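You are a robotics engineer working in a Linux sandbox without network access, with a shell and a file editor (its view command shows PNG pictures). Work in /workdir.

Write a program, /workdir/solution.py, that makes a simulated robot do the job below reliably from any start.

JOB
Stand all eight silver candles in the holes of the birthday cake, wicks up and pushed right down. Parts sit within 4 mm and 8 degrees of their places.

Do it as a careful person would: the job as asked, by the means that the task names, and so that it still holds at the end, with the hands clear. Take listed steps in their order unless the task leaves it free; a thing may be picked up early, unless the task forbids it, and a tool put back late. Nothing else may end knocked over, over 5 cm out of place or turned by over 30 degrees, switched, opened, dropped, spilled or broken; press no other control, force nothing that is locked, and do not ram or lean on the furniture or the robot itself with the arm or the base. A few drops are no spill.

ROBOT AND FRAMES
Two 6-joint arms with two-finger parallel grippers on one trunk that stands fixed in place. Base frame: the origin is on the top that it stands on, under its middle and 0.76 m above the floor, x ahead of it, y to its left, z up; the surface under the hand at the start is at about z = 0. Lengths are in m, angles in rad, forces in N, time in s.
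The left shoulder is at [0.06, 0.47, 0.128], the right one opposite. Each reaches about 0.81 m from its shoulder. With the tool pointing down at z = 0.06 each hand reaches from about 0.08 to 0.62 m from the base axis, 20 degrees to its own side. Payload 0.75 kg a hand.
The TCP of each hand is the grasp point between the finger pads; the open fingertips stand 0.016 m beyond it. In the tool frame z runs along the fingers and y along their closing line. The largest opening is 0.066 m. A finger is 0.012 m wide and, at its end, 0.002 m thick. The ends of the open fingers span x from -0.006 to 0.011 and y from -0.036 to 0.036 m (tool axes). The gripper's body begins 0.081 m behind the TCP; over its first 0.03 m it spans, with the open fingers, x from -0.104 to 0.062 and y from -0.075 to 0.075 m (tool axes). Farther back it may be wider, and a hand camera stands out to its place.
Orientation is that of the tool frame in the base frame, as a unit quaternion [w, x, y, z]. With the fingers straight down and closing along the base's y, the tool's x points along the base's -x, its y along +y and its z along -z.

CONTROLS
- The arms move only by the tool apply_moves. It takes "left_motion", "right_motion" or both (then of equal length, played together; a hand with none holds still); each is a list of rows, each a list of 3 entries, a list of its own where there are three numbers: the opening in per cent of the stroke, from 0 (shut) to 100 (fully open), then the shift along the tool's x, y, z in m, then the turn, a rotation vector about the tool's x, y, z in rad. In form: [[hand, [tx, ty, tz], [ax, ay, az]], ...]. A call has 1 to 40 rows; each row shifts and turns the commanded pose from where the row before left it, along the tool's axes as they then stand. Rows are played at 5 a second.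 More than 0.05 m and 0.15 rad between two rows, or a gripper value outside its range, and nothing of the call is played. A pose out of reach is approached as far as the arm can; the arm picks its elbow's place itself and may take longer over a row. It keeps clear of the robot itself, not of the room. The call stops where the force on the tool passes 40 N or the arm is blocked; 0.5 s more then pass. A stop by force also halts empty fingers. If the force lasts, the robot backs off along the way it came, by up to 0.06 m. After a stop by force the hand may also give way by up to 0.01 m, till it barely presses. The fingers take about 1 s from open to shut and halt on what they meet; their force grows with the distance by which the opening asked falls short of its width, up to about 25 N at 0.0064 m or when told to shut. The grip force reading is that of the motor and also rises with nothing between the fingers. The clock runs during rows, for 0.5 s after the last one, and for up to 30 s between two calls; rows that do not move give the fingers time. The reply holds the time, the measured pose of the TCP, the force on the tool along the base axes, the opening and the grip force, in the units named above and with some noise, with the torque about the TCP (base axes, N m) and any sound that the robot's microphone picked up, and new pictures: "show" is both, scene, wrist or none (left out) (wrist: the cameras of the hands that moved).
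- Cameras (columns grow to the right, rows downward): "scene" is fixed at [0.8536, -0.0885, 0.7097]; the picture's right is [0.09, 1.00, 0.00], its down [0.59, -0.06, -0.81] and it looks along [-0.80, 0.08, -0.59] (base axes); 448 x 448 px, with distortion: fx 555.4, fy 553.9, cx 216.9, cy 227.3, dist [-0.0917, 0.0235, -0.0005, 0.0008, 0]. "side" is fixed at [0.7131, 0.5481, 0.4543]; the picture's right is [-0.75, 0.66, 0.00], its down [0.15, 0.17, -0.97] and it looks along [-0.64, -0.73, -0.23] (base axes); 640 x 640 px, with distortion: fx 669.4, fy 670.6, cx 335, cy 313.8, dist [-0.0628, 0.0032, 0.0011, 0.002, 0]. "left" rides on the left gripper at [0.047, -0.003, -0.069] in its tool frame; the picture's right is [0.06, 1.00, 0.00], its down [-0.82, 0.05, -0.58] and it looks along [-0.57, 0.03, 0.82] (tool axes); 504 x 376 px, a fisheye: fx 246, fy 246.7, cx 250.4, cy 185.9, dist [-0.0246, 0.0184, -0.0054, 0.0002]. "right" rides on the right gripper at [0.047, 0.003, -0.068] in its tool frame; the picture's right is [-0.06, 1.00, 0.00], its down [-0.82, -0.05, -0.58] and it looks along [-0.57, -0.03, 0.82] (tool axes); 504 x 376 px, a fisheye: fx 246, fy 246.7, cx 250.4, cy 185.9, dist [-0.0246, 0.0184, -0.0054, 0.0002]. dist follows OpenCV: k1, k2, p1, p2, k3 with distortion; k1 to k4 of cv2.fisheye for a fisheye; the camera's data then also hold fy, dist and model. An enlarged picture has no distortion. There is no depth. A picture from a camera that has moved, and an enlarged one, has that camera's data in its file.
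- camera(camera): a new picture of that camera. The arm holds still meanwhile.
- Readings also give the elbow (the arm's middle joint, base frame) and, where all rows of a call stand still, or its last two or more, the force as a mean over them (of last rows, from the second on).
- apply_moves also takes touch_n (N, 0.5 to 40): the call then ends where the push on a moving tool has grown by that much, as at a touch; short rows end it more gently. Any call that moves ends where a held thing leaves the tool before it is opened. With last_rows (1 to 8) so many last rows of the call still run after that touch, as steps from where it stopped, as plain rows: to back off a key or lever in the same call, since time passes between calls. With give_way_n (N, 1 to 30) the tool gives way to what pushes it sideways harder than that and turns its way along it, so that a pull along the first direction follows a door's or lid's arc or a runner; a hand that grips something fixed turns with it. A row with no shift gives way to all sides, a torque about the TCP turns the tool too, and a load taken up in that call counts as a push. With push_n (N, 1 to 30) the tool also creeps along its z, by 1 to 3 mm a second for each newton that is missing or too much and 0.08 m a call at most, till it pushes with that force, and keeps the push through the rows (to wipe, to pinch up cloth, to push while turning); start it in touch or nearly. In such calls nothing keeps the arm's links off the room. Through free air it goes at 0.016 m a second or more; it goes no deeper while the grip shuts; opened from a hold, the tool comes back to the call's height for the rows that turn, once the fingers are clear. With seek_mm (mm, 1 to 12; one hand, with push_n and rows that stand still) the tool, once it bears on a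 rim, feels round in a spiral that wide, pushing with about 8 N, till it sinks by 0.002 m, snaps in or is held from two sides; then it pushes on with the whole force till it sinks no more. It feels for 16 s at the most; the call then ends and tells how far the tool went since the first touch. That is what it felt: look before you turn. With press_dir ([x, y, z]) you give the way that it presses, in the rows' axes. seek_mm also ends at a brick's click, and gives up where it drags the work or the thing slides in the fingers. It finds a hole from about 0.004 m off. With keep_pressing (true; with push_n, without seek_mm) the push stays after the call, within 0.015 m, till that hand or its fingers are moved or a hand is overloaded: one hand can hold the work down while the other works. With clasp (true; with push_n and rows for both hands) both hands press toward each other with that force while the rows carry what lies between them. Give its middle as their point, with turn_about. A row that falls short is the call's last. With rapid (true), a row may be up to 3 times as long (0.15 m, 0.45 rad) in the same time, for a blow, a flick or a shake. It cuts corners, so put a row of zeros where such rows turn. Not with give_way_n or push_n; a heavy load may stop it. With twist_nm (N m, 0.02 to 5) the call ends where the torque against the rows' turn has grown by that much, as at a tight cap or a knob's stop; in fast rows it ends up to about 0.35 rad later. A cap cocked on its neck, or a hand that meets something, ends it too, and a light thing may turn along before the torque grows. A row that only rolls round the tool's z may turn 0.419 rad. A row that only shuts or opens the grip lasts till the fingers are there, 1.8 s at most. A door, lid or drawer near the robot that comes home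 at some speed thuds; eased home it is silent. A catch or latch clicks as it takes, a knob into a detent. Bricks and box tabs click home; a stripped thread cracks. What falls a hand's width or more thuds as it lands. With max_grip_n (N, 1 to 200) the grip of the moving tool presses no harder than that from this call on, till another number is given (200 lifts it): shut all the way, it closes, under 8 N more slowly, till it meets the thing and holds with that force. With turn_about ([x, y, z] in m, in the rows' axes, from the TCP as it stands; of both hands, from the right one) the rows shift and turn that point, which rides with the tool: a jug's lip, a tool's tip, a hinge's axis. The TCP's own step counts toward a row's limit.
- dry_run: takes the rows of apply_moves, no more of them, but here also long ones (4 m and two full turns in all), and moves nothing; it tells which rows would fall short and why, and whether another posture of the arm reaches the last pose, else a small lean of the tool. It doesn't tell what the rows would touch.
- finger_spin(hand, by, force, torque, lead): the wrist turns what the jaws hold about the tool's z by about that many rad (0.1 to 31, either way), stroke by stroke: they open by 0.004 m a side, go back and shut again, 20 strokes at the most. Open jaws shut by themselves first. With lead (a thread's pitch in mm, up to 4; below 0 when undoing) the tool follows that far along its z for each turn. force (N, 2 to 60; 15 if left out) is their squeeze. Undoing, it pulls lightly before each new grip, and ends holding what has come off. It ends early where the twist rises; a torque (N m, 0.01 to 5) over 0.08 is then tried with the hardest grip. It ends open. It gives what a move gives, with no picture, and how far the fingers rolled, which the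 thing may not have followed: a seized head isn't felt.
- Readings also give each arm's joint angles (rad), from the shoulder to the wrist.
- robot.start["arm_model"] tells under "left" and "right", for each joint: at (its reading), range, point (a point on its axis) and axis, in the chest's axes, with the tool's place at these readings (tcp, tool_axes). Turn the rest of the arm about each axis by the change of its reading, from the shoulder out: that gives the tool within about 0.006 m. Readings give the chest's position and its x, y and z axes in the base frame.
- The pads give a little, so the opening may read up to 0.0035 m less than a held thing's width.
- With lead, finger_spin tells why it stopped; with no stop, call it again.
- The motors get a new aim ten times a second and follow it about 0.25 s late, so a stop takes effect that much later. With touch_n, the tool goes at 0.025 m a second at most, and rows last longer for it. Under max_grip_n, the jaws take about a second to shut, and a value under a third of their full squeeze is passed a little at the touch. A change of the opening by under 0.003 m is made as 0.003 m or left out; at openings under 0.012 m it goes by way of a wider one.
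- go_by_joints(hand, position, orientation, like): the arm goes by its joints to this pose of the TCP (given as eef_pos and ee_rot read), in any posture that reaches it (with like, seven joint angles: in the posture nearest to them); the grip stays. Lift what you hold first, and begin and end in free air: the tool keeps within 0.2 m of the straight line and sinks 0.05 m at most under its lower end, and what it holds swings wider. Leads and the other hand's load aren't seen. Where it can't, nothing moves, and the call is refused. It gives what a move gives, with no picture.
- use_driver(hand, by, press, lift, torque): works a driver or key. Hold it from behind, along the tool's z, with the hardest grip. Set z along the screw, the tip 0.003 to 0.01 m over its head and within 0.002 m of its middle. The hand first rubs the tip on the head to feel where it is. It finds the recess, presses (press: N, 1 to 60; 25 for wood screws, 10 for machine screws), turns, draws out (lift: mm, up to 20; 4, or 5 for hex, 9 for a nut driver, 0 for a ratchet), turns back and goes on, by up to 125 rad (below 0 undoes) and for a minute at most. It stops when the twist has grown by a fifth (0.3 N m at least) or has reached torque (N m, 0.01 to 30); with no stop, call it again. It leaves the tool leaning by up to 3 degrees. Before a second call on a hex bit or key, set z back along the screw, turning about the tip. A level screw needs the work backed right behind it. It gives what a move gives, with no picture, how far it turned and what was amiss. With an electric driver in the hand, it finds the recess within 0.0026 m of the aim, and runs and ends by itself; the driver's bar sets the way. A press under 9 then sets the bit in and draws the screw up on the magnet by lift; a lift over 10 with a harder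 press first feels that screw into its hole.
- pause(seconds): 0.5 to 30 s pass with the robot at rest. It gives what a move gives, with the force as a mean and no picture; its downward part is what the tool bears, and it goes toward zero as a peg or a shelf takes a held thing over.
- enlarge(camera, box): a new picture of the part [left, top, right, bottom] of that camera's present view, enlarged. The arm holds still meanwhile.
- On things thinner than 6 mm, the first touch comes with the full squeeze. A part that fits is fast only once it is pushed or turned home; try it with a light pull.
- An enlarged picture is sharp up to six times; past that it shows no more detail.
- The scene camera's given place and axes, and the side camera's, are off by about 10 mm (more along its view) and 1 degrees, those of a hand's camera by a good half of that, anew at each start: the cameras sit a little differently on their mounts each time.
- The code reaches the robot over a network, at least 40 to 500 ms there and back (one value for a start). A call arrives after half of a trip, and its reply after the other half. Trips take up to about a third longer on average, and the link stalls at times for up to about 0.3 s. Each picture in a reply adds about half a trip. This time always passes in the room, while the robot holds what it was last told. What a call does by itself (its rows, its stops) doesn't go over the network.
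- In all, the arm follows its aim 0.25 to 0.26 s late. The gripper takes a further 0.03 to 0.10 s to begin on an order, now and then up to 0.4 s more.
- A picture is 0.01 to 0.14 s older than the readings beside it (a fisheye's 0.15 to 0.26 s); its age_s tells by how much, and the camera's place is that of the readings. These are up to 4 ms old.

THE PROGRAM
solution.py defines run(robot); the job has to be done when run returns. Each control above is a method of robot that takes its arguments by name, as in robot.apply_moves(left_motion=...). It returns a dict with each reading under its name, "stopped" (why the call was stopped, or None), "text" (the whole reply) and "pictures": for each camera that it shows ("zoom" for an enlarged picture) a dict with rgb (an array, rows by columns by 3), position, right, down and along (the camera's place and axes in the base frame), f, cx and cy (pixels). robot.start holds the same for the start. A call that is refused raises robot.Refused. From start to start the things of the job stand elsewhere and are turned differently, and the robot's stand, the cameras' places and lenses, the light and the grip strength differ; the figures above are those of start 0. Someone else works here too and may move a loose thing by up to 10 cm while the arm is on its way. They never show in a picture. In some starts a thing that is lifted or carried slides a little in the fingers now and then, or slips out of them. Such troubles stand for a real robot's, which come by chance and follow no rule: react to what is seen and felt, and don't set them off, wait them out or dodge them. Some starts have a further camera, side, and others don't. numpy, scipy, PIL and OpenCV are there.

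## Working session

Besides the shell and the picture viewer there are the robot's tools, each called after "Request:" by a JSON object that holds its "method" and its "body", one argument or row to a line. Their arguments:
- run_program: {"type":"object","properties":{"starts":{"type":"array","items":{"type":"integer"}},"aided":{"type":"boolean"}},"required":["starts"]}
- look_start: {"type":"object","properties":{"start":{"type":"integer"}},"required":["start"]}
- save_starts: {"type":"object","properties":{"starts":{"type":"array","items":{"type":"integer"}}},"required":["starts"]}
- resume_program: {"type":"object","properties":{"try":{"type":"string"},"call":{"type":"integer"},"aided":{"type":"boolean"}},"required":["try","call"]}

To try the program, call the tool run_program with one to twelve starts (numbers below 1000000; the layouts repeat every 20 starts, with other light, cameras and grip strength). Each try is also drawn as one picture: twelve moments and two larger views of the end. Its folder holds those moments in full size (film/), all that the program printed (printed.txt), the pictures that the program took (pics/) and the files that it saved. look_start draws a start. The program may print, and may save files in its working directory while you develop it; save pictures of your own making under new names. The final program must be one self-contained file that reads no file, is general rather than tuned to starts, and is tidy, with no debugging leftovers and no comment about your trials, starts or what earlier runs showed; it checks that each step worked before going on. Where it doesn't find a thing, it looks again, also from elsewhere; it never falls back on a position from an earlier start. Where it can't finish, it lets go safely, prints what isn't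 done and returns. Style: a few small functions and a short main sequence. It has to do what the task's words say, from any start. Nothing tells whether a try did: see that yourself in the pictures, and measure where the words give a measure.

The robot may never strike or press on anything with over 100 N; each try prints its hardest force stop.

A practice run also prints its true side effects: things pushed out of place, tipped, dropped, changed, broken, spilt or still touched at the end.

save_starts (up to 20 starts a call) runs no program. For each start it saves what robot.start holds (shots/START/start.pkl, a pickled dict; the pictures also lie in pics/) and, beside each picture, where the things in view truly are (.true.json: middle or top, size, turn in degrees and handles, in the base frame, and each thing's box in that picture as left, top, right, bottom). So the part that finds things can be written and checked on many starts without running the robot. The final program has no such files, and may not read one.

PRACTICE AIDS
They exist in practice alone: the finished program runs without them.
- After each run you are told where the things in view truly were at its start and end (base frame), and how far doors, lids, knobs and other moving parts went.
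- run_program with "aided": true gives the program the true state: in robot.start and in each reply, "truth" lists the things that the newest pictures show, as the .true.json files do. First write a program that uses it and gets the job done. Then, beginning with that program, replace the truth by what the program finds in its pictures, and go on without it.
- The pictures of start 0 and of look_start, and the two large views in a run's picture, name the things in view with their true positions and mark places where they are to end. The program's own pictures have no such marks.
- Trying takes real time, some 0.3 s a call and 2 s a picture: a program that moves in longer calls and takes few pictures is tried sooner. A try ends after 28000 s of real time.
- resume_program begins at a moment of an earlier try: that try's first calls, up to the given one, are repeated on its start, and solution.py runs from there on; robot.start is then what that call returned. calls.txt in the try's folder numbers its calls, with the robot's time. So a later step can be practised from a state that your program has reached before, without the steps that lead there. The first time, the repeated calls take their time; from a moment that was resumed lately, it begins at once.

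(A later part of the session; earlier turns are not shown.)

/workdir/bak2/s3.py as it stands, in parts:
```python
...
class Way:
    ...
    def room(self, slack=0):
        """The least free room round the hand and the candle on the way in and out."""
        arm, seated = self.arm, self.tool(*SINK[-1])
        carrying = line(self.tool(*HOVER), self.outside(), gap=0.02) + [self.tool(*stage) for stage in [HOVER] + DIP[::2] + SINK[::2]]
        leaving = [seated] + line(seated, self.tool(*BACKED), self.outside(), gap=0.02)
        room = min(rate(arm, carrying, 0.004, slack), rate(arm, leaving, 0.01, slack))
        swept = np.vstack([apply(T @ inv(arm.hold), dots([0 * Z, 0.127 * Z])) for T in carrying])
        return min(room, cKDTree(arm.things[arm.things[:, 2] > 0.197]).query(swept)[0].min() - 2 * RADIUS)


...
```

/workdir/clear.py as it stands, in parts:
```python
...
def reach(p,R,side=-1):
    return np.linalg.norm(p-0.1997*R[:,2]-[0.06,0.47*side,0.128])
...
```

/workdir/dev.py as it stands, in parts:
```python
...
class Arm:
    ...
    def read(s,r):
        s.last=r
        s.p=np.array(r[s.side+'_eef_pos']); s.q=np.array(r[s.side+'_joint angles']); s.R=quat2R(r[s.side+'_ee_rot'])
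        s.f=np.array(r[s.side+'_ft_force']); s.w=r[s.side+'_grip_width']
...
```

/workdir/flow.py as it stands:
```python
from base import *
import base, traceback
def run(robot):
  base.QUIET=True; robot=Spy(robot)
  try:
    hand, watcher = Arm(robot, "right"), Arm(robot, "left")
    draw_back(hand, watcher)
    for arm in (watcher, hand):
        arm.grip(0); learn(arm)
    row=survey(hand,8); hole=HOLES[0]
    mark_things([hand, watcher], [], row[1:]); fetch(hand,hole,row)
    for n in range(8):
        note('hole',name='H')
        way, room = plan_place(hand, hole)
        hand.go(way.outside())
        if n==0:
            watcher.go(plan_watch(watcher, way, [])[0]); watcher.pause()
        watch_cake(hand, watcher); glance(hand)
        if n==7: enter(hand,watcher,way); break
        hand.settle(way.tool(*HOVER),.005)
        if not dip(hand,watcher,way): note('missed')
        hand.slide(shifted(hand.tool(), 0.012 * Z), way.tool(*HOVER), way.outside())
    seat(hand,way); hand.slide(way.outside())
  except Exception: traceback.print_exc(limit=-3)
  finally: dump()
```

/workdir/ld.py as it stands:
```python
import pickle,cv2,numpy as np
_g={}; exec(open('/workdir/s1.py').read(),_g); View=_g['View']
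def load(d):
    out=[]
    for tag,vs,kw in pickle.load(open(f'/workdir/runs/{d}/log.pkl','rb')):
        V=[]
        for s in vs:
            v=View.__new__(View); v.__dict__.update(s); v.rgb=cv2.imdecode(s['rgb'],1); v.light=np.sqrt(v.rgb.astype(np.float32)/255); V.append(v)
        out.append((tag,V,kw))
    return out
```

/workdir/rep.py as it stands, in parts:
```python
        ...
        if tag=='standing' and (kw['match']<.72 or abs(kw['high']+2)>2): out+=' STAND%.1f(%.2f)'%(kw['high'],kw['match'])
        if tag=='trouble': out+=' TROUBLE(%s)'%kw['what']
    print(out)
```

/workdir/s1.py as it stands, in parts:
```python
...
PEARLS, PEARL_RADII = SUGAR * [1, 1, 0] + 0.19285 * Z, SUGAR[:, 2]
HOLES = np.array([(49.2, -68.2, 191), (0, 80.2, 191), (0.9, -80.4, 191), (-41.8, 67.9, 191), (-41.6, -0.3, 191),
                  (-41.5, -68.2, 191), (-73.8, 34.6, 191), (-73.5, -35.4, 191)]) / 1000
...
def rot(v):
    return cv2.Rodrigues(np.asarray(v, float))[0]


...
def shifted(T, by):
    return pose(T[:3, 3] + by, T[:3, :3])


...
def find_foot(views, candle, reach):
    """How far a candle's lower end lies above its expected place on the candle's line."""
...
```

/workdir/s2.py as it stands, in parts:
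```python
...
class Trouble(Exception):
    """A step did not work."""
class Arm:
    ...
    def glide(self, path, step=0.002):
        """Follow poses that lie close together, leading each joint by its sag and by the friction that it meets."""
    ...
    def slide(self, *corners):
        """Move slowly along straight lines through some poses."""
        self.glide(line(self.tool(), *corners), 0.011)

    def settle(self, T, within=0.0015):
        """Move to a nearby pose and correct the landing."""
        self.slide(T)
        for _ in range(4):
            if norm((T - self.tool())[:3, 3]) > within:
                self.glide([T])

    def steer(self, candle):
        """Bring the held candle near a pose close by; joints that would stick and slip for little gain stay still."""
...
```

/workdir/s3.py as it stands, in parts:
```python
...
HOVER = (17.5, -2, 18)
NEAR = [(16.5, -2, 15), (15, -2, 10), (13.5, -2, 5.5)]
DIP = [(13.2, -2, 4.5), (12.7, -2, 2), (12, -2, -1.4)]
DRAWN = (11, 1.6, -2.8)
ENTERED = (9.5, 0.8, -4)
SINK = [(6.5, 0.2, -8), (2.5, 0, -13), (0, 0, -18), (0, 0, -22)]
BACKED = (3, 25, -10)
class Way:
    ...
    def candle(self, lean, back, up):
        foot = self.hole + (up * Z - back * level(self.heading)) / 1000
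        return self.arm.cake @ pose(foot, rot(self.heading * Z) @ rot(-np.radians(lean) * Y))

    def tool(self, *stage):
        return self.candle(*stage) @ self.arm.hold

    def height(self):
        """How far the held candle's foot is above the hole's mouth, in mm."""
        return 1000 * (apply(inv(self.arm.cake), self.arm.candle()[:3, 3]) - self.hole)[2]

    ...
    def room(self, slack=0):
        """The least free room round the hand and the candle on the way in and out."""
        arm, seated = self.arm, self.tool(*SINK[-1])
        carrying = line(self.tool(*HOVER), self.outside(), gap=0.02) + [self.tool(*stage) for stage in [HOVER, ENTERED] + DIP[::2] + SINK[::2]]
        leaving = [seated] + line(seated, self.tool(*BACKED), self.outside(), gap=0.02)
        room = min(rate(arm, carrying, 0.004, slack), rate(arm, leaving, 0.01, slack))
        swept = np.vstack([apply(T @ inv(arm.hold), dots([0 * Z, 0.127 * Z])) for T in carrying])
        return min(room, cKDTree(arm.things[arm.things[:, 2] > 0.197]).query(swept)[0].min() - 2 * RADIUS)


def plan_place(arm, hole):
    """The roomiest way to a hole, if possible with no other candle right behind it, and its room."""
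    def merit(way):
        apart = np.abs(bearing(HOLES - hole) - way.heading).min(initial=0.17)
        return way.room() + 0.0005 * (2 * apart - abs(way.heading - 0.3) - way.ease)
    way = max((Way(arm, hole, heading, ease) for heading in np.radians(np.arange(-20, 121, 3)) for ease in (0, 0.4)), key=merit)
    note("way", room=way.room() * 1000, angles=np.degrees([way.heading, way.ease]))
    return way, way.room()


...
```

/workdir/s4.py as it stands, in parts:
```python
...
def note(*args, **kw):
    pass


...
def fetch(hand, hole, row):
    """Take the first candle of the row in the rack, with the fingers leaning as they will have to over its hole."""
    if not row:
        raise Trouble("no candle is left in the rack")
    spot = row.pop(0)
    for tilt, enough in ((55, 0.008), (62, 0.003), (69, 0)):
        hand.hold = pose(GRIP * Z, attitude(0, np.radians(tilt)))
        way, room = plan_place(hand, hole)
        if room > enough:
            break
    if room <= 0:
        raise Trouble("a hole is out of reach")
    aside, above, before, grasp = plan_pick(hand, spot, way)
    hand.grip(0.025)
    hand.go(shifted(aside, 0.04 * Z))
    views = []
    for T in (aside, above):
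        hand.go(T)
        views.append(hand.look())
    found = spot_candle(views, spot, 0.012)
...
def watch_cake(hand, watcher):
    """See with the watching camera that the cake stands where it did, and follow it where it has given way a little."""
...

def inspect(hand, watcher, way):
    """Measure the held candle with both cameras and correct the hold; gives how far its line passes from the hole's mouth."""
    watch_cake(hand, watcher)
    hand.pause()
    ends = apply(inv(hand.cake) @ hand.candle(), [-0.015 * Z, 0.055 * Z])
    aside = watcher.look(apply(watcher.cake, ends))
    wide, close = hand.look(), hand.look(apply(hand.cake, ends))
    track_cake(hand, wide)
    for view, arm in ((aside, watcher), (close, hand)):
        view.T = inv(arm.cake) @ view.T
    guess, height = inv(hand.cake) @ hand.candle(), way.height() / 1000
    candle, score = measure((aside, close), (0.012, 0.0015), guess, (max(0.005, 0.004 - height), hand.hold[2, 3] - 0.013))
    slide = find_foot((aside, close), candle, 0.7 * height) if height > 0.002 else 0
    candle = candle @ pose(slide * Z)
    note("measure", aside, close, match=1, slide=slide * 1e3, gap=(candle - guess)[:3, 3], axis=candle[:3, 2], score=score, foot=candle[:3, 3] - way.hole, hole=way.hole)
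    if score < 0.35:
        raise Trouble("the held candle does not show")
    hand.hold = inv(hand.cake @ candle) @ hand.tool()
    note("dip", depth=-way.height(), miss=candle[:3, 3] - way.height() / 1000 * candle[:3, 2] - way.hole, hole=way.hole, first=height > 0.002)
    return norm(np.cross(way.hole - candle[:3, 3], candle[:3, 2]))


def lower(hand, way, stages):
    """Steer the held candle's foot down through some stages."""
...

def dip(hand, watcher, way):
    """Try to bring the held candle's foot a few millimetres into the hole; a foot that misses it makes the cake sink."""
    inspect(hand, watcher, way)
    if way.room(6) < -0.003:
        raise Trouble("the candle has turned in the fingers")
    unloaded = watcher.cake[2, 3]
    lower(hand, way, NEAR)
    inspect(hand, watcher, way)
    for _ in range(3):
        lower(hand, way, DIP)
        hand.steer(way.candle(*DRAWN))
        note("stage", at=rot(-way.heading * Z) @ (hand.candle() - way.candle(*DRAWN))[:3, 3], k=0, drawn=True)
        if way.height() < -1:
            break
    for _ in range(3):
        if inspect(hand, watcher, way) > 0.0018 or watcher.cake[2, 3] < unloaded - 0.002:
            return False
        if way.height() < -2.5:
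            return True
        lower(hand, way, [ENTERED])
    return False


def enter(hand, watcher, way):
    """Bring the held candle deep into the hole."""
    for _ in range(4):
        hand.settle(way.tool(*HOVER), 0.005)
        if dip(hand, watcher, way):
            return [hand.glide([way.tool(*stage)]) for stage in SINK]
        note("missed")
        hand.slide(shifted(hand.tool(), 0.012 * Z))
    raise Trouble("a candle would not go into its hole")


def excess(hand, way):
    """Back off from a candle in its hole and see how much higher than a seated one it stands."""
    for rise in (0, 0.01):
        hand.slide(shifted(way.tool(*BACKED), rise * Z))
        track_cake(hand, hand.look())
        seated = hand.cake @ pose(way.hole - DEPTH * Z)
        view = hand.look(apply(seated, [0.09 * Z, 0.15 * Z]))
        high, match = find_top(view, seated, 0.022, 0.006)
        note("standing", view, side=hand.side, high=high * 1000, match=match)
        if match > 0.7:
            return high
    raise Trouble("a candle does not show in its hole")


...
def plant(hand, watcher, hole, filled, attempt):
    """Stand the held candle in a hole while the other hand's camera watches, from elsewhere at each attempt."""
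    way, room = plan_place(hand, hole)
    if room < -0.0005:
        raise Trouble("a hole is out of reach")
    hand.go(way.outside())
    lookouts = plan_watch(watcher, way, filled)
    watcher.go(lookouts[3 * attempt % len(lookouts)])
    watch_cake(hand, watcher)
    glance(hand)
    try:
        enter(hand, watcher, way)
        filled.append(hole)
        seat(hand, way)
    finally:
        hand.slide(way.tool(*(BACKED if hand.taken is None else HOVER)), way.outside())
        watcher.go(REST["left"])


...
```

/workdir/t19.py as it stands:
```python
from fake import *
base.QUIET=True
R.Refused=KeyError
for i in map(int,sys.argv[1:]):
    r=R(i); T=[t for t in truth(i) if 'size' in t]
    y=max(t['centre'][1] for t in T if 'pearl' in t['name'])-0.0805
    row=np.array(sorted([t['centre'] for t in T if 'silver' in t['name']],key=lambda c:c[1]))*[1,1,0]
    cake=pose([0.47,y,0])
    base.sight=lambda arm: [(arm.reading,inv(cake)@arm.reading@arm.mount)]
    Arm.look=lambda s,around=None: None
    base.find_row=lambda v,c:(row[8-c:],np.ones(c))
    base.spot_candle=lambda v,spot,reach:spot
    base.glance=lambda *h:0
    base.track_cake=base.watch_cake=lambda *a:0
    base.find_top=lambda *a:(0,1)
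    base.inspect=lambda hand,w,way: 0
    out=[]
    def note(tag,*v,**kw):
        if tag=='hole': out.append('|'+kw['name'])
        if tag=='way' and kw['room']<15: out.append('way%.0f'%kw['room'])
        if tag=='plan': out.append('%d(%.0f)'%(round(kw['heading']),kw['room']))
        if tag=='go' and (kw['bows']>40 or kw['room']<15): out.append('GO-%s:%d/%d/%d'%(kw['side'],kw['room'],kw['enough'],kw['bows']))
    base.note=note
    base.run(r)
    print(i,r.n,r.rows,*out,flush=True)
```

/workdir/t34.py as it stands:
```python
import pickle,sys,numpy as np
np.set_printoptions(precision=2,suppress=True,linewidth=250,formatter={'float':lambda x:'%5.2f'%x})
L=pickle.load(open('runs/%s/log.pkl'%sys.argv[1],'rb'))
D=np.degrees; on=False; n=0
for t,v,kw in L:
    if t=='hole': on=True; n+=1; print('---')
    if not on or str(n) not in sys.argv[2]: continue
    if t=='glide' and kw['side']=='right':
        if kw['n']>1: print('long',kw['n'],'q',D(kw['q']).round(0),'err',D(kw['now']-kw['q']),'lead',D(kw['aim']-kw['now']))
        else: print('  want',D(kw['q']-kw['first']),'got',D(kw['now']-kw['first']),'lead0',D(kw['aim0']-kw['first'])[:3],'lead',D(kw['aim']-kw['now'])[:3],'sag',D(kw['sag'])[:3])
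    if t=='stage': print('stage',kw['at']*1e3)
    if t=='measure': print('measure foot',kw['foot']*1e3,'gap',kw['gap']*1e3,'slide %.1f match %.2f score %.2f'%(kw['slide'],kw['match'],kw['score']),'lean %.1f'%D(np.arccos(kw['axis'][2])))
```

```bash
cd /workdir && python t34.py 043_start40 34 | cut -c1-200; ls runs/043_start40/film; cat t22.py
```

```text
---
---
---
long 13 q [ 1.00 13.00 93.00 72.00 67.00 -99.00] err [-0.15 -0.34 -0.20  0.25  0.10  0.63] lead [ 0.00 -1.25 -0.18  0.39 -0.23 -0.20]
long 16 q [20.00 26.00 75.00 70.00 51.00 -86.00] err [-0.27  0.08 -0.20  0.25  0.03 -0.22] lead [ 0.23 -0.32 -1.00 -0.11 -0.19  0.30]
measure foot [ 2.17  0.68 20.78] gap [-0.37 -0.05  0.81] slide 0.8 match 1.00 score 0.66 lean 17.4
  want [ 0.78 -0.00  0.00 -2.19 -0.79  0.53] got [ 1.16 -0.11  0.04 -2.32 -1.19  0.67] lead0 [ 0.17 -0.33 -0.99] lead [-0.18 -0.88 -0.58] sag [ 0.08 -0.93 -0.67]
stage [ 1.80  1.52  0.76]
  want [ 0.41 -0.00  0.00 -2.34 -1.05  1.56] got [ 0.50 -0.03 -0.06 -2.53 -0.78  1.88] lead0 [-0.18 -0.88 -0.58] lead [-0.04 -0.85 -0.52] sag [-0.07 -0.93 -0.67]
stage [ 0.14  1.67  0.40]
  want [ 0.64  0.00 -0.00 -2.22 -1.58  1.90] got [ 0.78  0.10 -0.04 -2.10 -1.85  1.62] lead0 [-0.04 -0.85 -0.52] lead [-0.13 -0.95 -0.48] sag [-0.11 -0.93 -0.67]
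stage [ 1.22 -0.38  0.11]
measure foot [ 1.46  2.80  5.75] gap [ 0.22 -0.14  0.60] slide 0.6 match 1.00 score 0.66 lean 13.0
  want [ 0.00  0.00 -0.00 -0.54  0.00  1.30] got [ 0.01 -0.00  0.08 -0.67  0.06  1.50] lead0 [-0.12 -0.96 -0.42] lead [-0.24 -0.96 -0.50] sag [-0.16 -0.93 -0.67]
stage [-0.33  0.62 -0.94]
  want [ 0.29 -0.00 -0.00 -0.84 -0.85  1.52] got [ 0.22  0.02 -0.15 -0.89 -0.67  1.23] lead0 [-0.24 -0.96 -0.50] lead [ 0.02 -0.98 -0.35] sag [-0.16 -0.93 -0.67]
stage [-0.20 -0.57  0.85]
  want [ 0.67  0.00 -0.00 -2.12 -1.07  2.05] got [ 0.49 -0.14  0.10 -2.20 -1.07  2.99] lead0 [ 0.02 -0.98 -0.35] lead [ 0.17 -0.84 -0.46] sag [-0.13 -0.93 -0.67]
stage [-1.58 -0.29  0.63]
  want [ 0.00 -0.00  0.00 -0.98 -0.00  1.52] got [-0.04 -0.05  0.04 -0.29 -0.03  1.15] lead0 [ 0.17 -0.84 -0.46] lead [ 0.09 -0.79 -0.49] sag [ 0.02 -0.93 -0.67]
stage [ 1.17  0.13  1.62]
measure foot [-0.15 -0.37 -0.50] gap [-0.62 -0.60 -0.14] slide 0.0 match 1.00 score 0.63 lean 10.4
  want [ 0.51 -0.00  0.00 -1.83 -0.65  0.81] got [ 0.31 -0.07 -0.21 -2.00 -0.71  0.81] lead0 [ 0.05 -0.76 -0.53] lead [ 0.34 -0.69 -0.32] sag [ 0.02 -0.93 -0.67]
  want [ 0.48  0.00  0.00 -0.94  0.00  0.15] got [ 0.22 -0.16  0.05 -1.33 -0.07  0.47] lead0 [ 0.34 -0.69 -0.32] lead [ 0.55 -0.53 -0.36] sag [ 0.18 -0.93 -0.67]
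stage [-2.64 -2.14  0.64]
measure foot [ 0.23 -2.72 -0.20] gap [ 0.66 -0.05  0.05] slide 0.0 match 1.00 score 0.64 lean 9.8
long 21 q [ 1.00 13.00 92.00 70.00 68.00 -98.00] err [ 0.43 -0.30  0.21 -0.28 -0.20 -0.55] lead [-0.15 -1.19 -0.43  0.00  0.49  0.41]
---
long 18 q [11.00 -9.00 116.00 73.00 39.00 -88.00] err [-0.30 -0.52 -0.21 -0.07  0.57  0.43] lead [ 0.42 -0.70 -0.09  0.20 -0.63 -0.06]
long 18 q [28.00 18.00 86.00 64.00 23.00 -72.00] err [-1.33 -0.36 -0.08  1.38 -0.95 -1.31] lead [ 1.71  0.36 -1.04 -1.64  0.39  1.51]
  want [ 1.33  0.36  0.08 -1.38  0.95  1.31] got [ 0.30  0.12 -0.33 -3.34  0.72  3.38] lead0 [ 1.71  0.36 -1.04] lead [ 2.70  0.42  0.09] sag [ 1.55 -0.42 -0.64]
  want [ 1.03  0.24  0.41  1.96  0.23 -2.07] got [ 3.95  0.54  0.47  2.05  0.39 -2.12] lead0 [ 2.70  0.42  0.09] lead [-0.26 -0.06 -0.11] sag [ 2.55 -0.36 -0.50]
  want [-2.92 -0.30 -0.06 -0.10 -0.17  0.05] got [-3.06 -0.16 -0.28  0.45 -0.08 -1.21] lead0 [-0.26 -0.06 -0.11] lead [-0.08 -1.22 -0.54] sag [-0.10 -0.48 -0.52]
measure foot [ 1.64 -0.39 21.97] gap [-0.82 -0.18  1.68] slide 1.8 match 1.00 score 0.67 lean 17.3
  want [ 1.14  0.00  1.24 -0.00 -3.05  0.60] got [ 0.98 -0.01  1.37  0.31 -2.80  1.15] lead0 [-0.14 -1.16 -0.53] lead [ 0.24 -0.54 -0.21] sag [-0.05 -0.48 -0.52]
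stage [-1.14  0.50 -0.80]
  want [ 1.43 -0.00  0.00 -5.57 -2.45  2.68] got [ 0.99 -0.12 -0.31 -6.21 -2.60  3.90] lead0 [ 0.24 -0.54 -0.21] lead [ 0.64 -0.42 -0.35] sag [ 0.08 -0.48 -0.58]
  want [ 0.62 -0.00  1.02  1.58 -1.60  1.54] got [ 0.66 -0.30  0.63  0.28 -1.71  3.29] lead0 [ 0.64 -0.42 -0.35] lead [ 0.57 -0.12  0.27] sag [ 0.49 -0.48 -0.58]
  want [ 0.61 -0.00  0.99 -0.00 -2.04  1.11] got [ 0.67 -0.40  1.03  1.12 -2.26 -0.01] lead0 [ 0.57 -0.12  0.27] lead [ 0.53  0.28  0.09] sag [ 0.47 -0.48 -0.31]
stage [ 0.08  0.46  4.87]
  want [ 1.32 -0.00  1.90 -0.00 -4.50  1.42] got [ 0.61 -0.31  1.92  1.99 -4.61 -0.28] lead0 [ 0.53  0.28  0.09] lead [ 1.28  0.59  0.10] sag [ 0.45 -0.48 -0.33]
  want [ 1.59 -0.00  1.02  0.00 -3.01  1.41] got [ 1.26 -0.22  1.09  1.32 -3.35  0.92] lead0 [ 1.28  0.59  0.10] lead [ 1.57  0.81  0.04] sag [ 1.12 -0.18 -0.34]
stage [-1.40 -3.24  2.75]
00_0s.png
01_26s.png
02_50s.png
03_80s.png
04_102s.png
05_129s.png
06_161s.png
07_196s.png
08_235s.png
09_291s.png
10_341s.png
11_390s.png
import sys
from ld import *
# run:tag:index[:view] ...
ims=[]
for a in sys.argv[3:]:
    r,tag,i,*k=a.split(':'); L=[e for e in load(r) if e[0]==tag][int(i)]; v=L[1][int(k[0]) if k else 0]
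    print(a,{k:(np.round(x,3) if not isinstance(x,str) else x) for k,x in L[2].items()})
    h=int(sys.argv[2]); im=cv2.resize(v.rgb,(int(v.rgb.shape[1]*h/v.rgb.shape[0]),h),interpolation=cv2.INTER_CUBIC); ims.append(im)
c=int(sys.argv[1]); W=max(i.shape[1] for i in ims); ims=[np.pad(i,((0,0),(0,W-i.shape[1]),(0,0))) for i in ims]
while len(ims)%c: ims.append(0*ims[0])
cv2.imwrite('viz/a.png',np.vstack([np.hstack(ims[i:i+c]) for i in range(0,len(ims),c)])[...,::-1])
```

View /workdir/runs/043_start40/film.png

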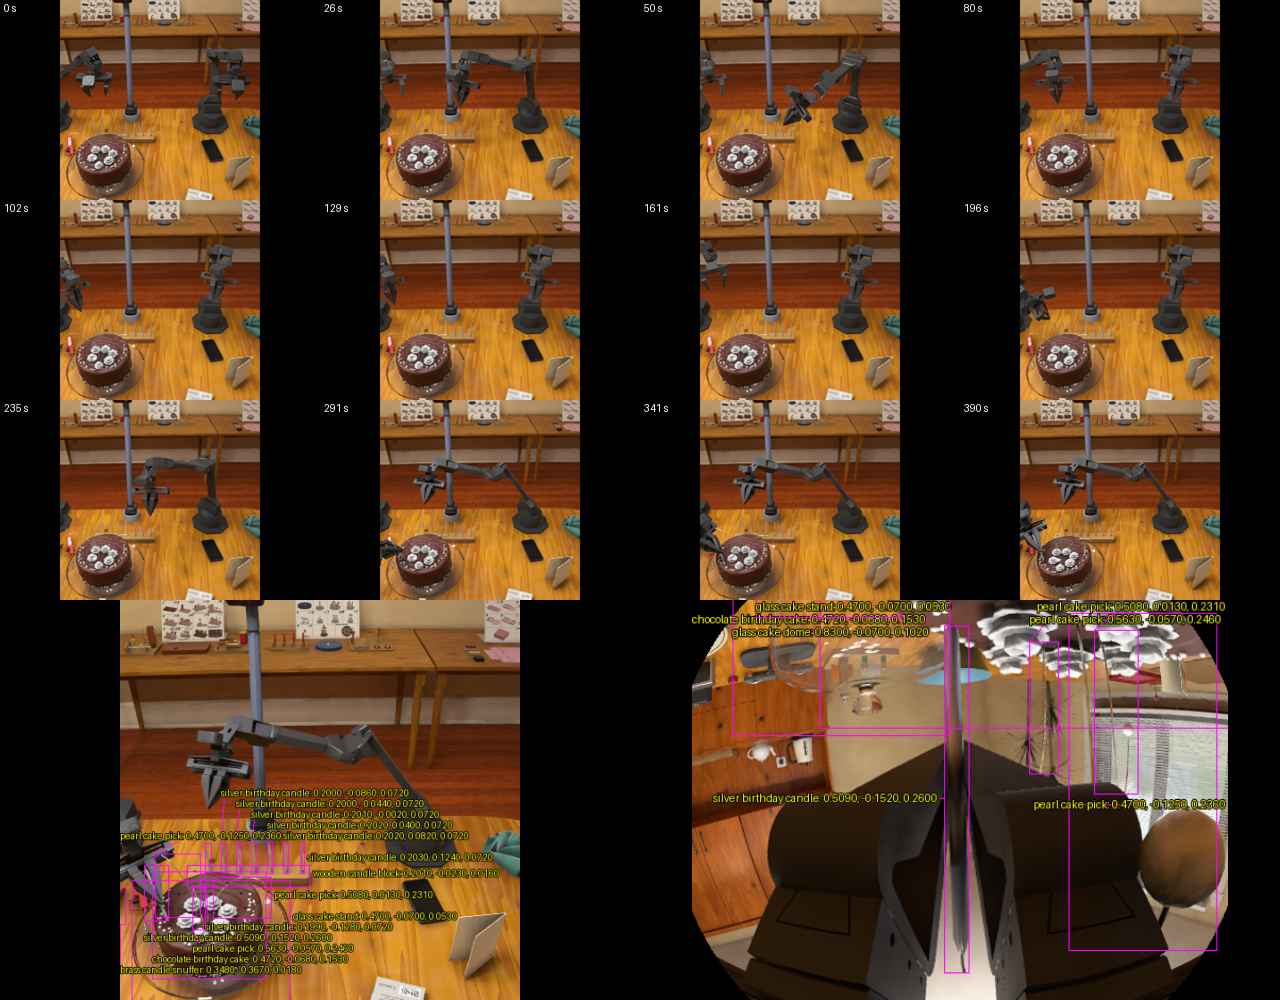

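```bash
cd /workdir && cat t24.py; python t24.py 043_start37:1 043_start37:4 043_start37:7 043_start37:14
```

```text
import sys
from ld import *
# run:index ... draws measured line on both measure views and the holder's wide view
rows=[]
for a in sys.argv[1:]:
    r,i=a.split(':'); L=load(r); k=[j for j,e in enumerate(L) if e[0]=='measure'][int(i)]
    _,V,kw=L[k]; V=V+[L[k-1][1][0]]; foot=kw['foot']+kw['hole']; ims=[]
    for n,v in enumerate(V):
        s=420/v.rgb.shape[0]; im=cv2.resize(v.rgb,None,fx=s,fy=s,interpolation=cv2.INTER_CUBIC)
        for f,c in ((foot,(0,255,0)),(foot-kw['gap'],(255,0,0))):
            for t in (0,.015,.03,.045,.12):
                p=(v.project(f+t*kw['axis'])+.5)*s-.5; cv2.circle(im,tuple(int(x) for x in p),2,c,-1)
        ims.append(im)
    rows.append(np.hstack(ims))
W=max(i.shape[1] for i in rows)
cv2.imwrite('viz/a.png',np.vstack([np.pad(i,((0,0),(0,W-i.shape[1]),(0,0))) for i in rows])[...,::-1])
```

View /workdir/viz/a.png

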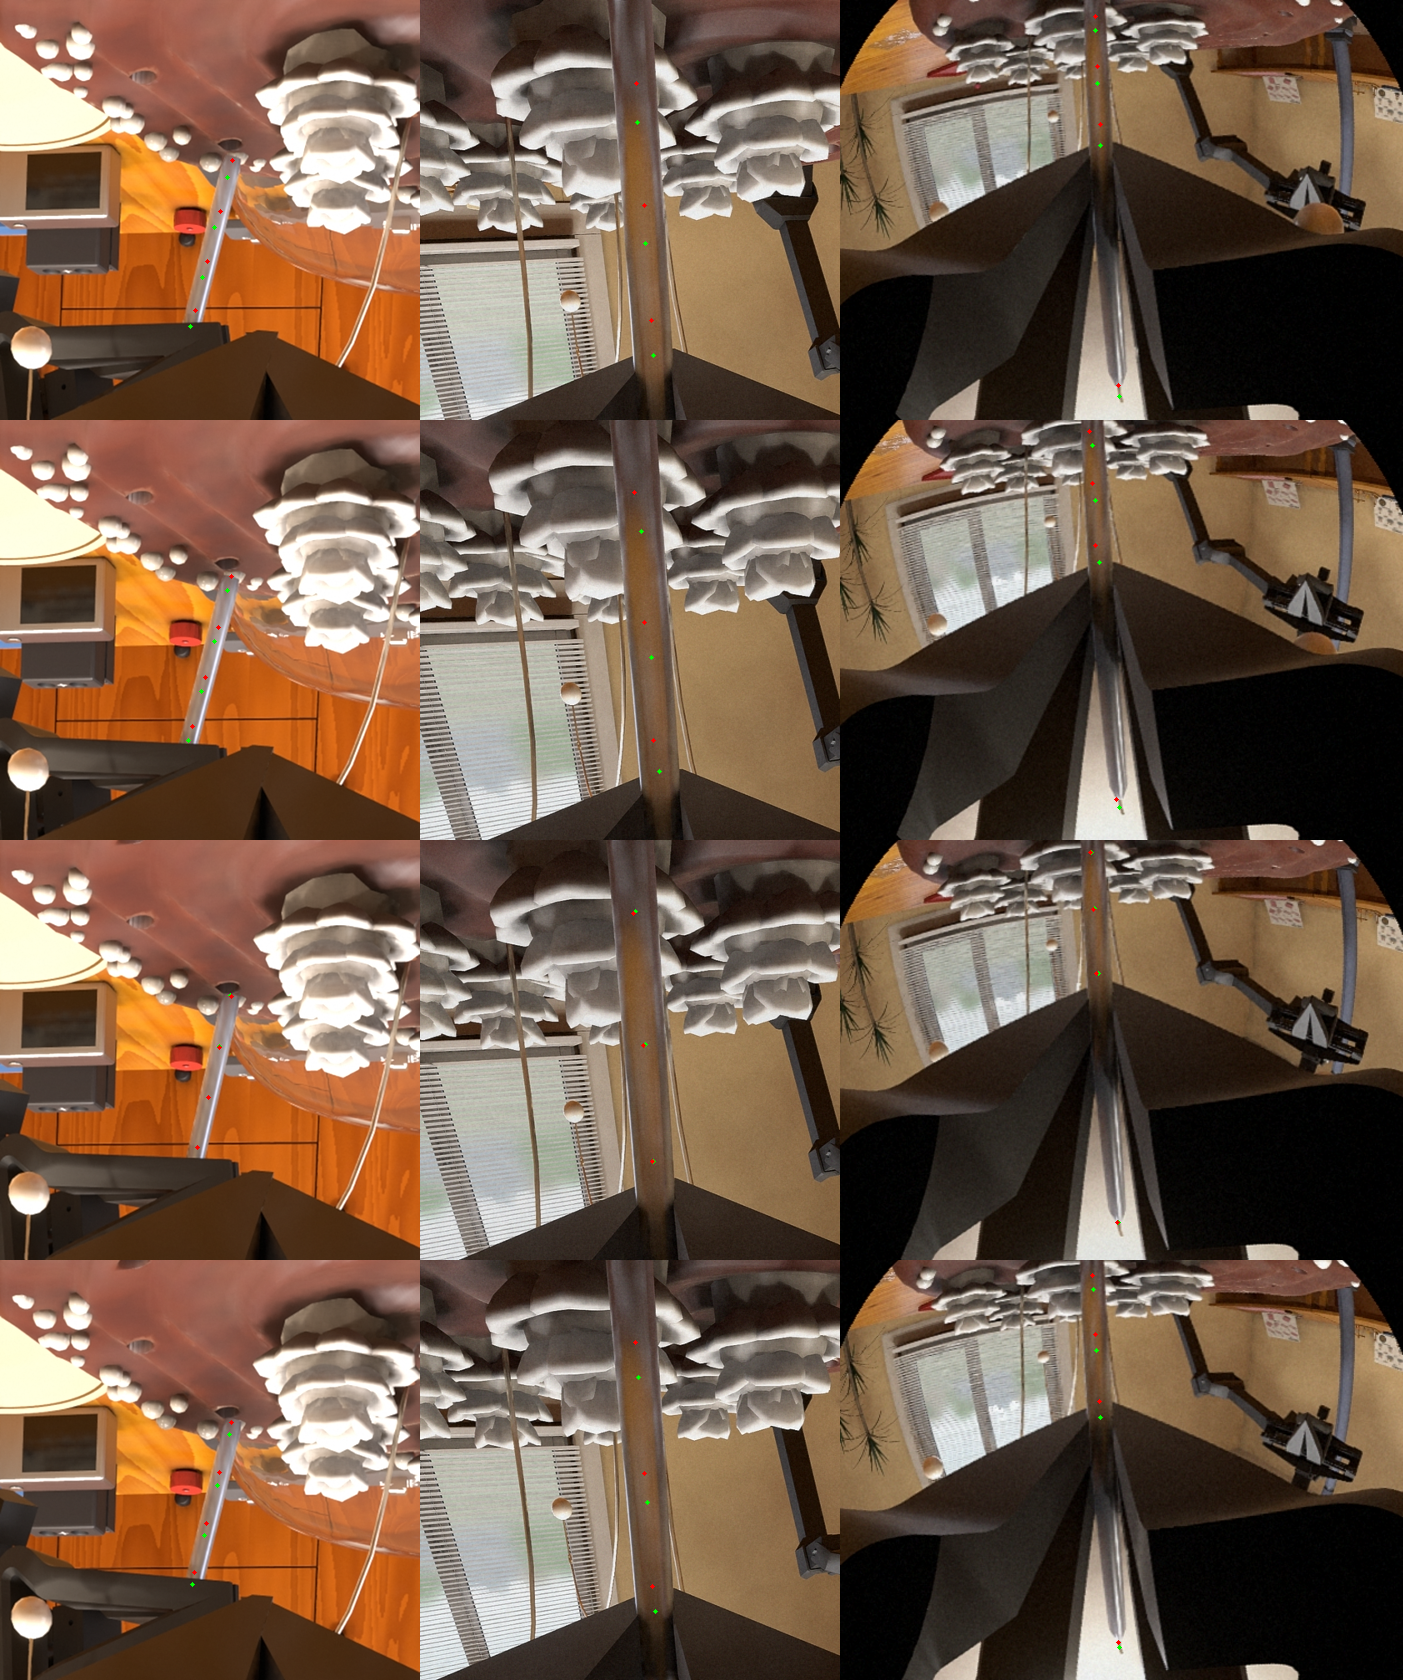

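```bash
cd /workdir && cat > t37.py <<'EOF'
import pickle,glob,sys,numpy as np
for d in sorted(glob.glob('runs/%s*'%sys.argv[1])):
    out=d[5:]
    for t,v,kw in pickle.load(open(d+'/log.pkl','rb')):
        if t=='hole': out+=' |'
        if t=='glance': out+=' gl%.1f'%kw['slide']
        if t=='measure' and kw['slide']: out+=' %.1f'%kw['slide']
        if t=='way': out+=' [%.0f r%.1f]'%(kw['angles'][0],kw['room'])
    print(out)
EOF
python t37.py 043
```

```text
043_start37 [112 r3.8] [115 r5.9] gl0.0 | [115 r4.0] gl-0.2 -0.3 5.0 | [115 r6.9] gl-2.7 -2.1 4.2 | [115 r6.3] gl-3.0 0.6 -0.1 | [115 r5.8] gl1.5 1.3 -0.3 | [115 r6.1] gl0.8 1.1 3.6 | [118 r8.1] gl-4.5 0.5 4.6 | [118 r8.1] gl-4.2 0.3 -0.2 | [115 r6.6] gl0.8 1.0 4.1
043_start39 [112 r3.8] [115 r5.9] gl2.8 | [115 r4.8] gl1.3 0.1 -1.7 | [112 r3.7] gl-0.5 2.2 -0.7 | [112 r3.4] gl-1.7 2.7 -1.8 | [112 r2.3] gl-1.2 2.9 -0.5 | [112 r2.4] gl-2.7 4.2 -1.0 | [115 r4.1] gl-4.7 5.4 -1.1 | [115 r4.6] gl-3.0 5.6 -0.6 | [115 r3.2] gl-6.5 7.3 -0.9
043_start40 [109 r1.6] [112 r3.8] gl-22.0 | [112 r2.8] gl-1.2 0.8 0.0 | [112 r3.0] gl-0.5 0.5 -0.3 | [73 r0.0] gl-0.7 0.8 0.6 | [52 r0.0] gl1.0 1.8
043_start41 [112 r3.8] [115 r5.9] gl-2.0 | [115 r4.6] gl0.0 1.1 -0.7 | [112 r3.3] gl0.5 0.3 0.1 | [112 r4.4] gl-1.0 1.3 0.5 | [112 r3.1] gl-6.2 6.7 0.5 | [112 r2.7] gl-5.2 5.0 2.0 | [112 r3.4] gl-6.7 3.5 -1.9 | [112 r3.4] gl-2.2 2.7 -1.0 | [112 r3.9] gl-1.5 3.7 0.1
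```

```bash
cd /workdir && python - <<'EOF'
def sub(f,a,b):
    s=open(f).read(); assert s.count(a)==1,(f,a,s.count(a)); open(f,'w').write(s.replace(a,b))
sub('s1.py','(49.2, -68.2, 191)','(48.9, -68.3, 191)')
sub('s3.py','''def plan_place(arm, hole):
    """The roomiest way to a hole, if possible with no other candle right behind it, and its room."""''','''def plan_place(arm, hole, slack=0):
    """The roomiest way to a hole, if possible with no other candle right behind it, and its room."""''')
sub('s3.py','return way.room() + 0.0005','return way.room(slack) + 0.0005')
sub('s3.py','''room=way.room() * 1000, angles=np.degrees([way.heading, way.ease]))
    return way, way.room()''','''room=way.room(slack) * 1000, angles=np.degrees([way.heading, way.ease]))
    return way, way.room(slack)''')
sub('s3.py','''ENTERED = (9.5, 0.8, -4)
SINK = [(6.5''','''SINK = [(9.5, 0.6, -4.5), (6.5''')
sub('s3.py','[HOVER, ENTERED] + DIP[::2] + SINK[::2]','[HOVER] + DIP[::2] + SINK[::2]')
sub('s4.py','''    if room < -0.0005:
        raise''','''    if room < 0.0015:
        way, room = plan_place(hand, hole, 4)
    if room < 0.001:
        raise''')
sub('s4.py','''((55, 0.008), (62, 0.003), (69, 0)):''','''((55, 0.008), (62, 0.003), (69, 0.001)):''')
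sub('s4.py','''        if room > enough:
            break
    if room <= 0:
''','''        if room > enough:
            break
    else:
''')
sub('s4.py','''def inspect(hand, watcher, way):
    """Measure the held candle with both cameras and correct the hold; gives how far its line passes from the hole's mouth."""''','''def inspect(hand, watcher, way, reach):
    """Measure the held candle with both cameras and correct the hold, lengthwise by up to reach.

    Gives how far the candle's line passes from the middle of the hole's mouth.
    """''')
sub('s4.py','''    slide = find_foot((aside, close), candle, 0.7 * height) if height > 0.002 else 0
''','''    slide = find_foot((aside, close), candle, min(reach, 0.7 * height)) if min(reach, height) > 0.001 else 0
''')
sub('s4.py','first=height > 0.002)','first=reach > 0)')
s=open('s4.py').read()
a=s.index('def dip('); b=s.index('def excess(')
s=s[:a]+'''def dip(hand, watcher, way):
    """Try once to bring the held candle's foot into the hole; a foot that misses it makes the cake sink."""
    inspect(hand, watcher, way, 0.012)
    if way.room(8) < -0.003:
        raise Trouble("the candle has turned in the fingers")
    pressed = watcher.cake[2, 3] - 0.002
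    lower(hand, way, NEAR)
    inspect(hand, watcher, way, 0.002)
    for _ in range(3):
        lower(hand, way, DIP)
        hand.steer(way.candle(*DRAWN))
        note("stage", at=rot(-way.heading * Z) @ (hand.candle() - way.candle(*DRAWN))[:3, 3], k=0, drawn=True)
        if way.height() < -1:
            break
    if inspect(hand, watcher, way, 0) > 0.0018:
        return False
    for stage in SINK[:2]:
        if watcher.cake[2, 3] > pressed:
            lower(hand, way, [stage])
            watch_cake(hand, watcher)
            note("sunk", by=(pressed + 0.002 - watcher.cake[2, 3]) * 1000, depth=-way.height())
    return watcher.cake[2, 3] > pressed


def enter(hand, watcher, way):
    """Bring the held candle deep into the hole."""
    for _ in range(4):
        hand.settle(way.tool(*HOVER), 0.005)
        if dip(hand, watcher, way):
            return hand.glide([way.tool(*stage) for stage in SINK[2:]])
        note("missed")
        hand.slide(shifted(hand.tool(), (0.012 - way.height() / 1000) * Z))
    raise Trouble("a candle would not go into its hole")


'''+s[b:]
open('s4.py','w').write(s)
sub('rep.py',"""        if tag=='trouble':""","""        if tag=='missed': out+=' MISSED'
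        if tag=='stage' and kw.get('drawn'): out+=' D'
        if tag=='sunk' and kw['by']>1.2: out+=' sunk%.1f@%.0f'%(kw['by'],kw['depth'])
        if tag=='trouble':""")
sub('t19.py','''lambda hand,w,way: 0''','''lambda *a: 0''')
EOF
cp flow_plain.py flow.py; python t19.py 0 16
```

```text
0 320 3537 |H way1 way4 135(16) way4 |G 20(16) |F 30(16) |E 25(16) |D 30(16) |C 40(16) |B 50(16) |A 55(16)
16 322 3690 |H way1 way4 115(16) way7 |G 15(16) |F 35(16) |E 35(16) |D 45(16) |C 50(16) |B 55(16) |A 115(16)
```

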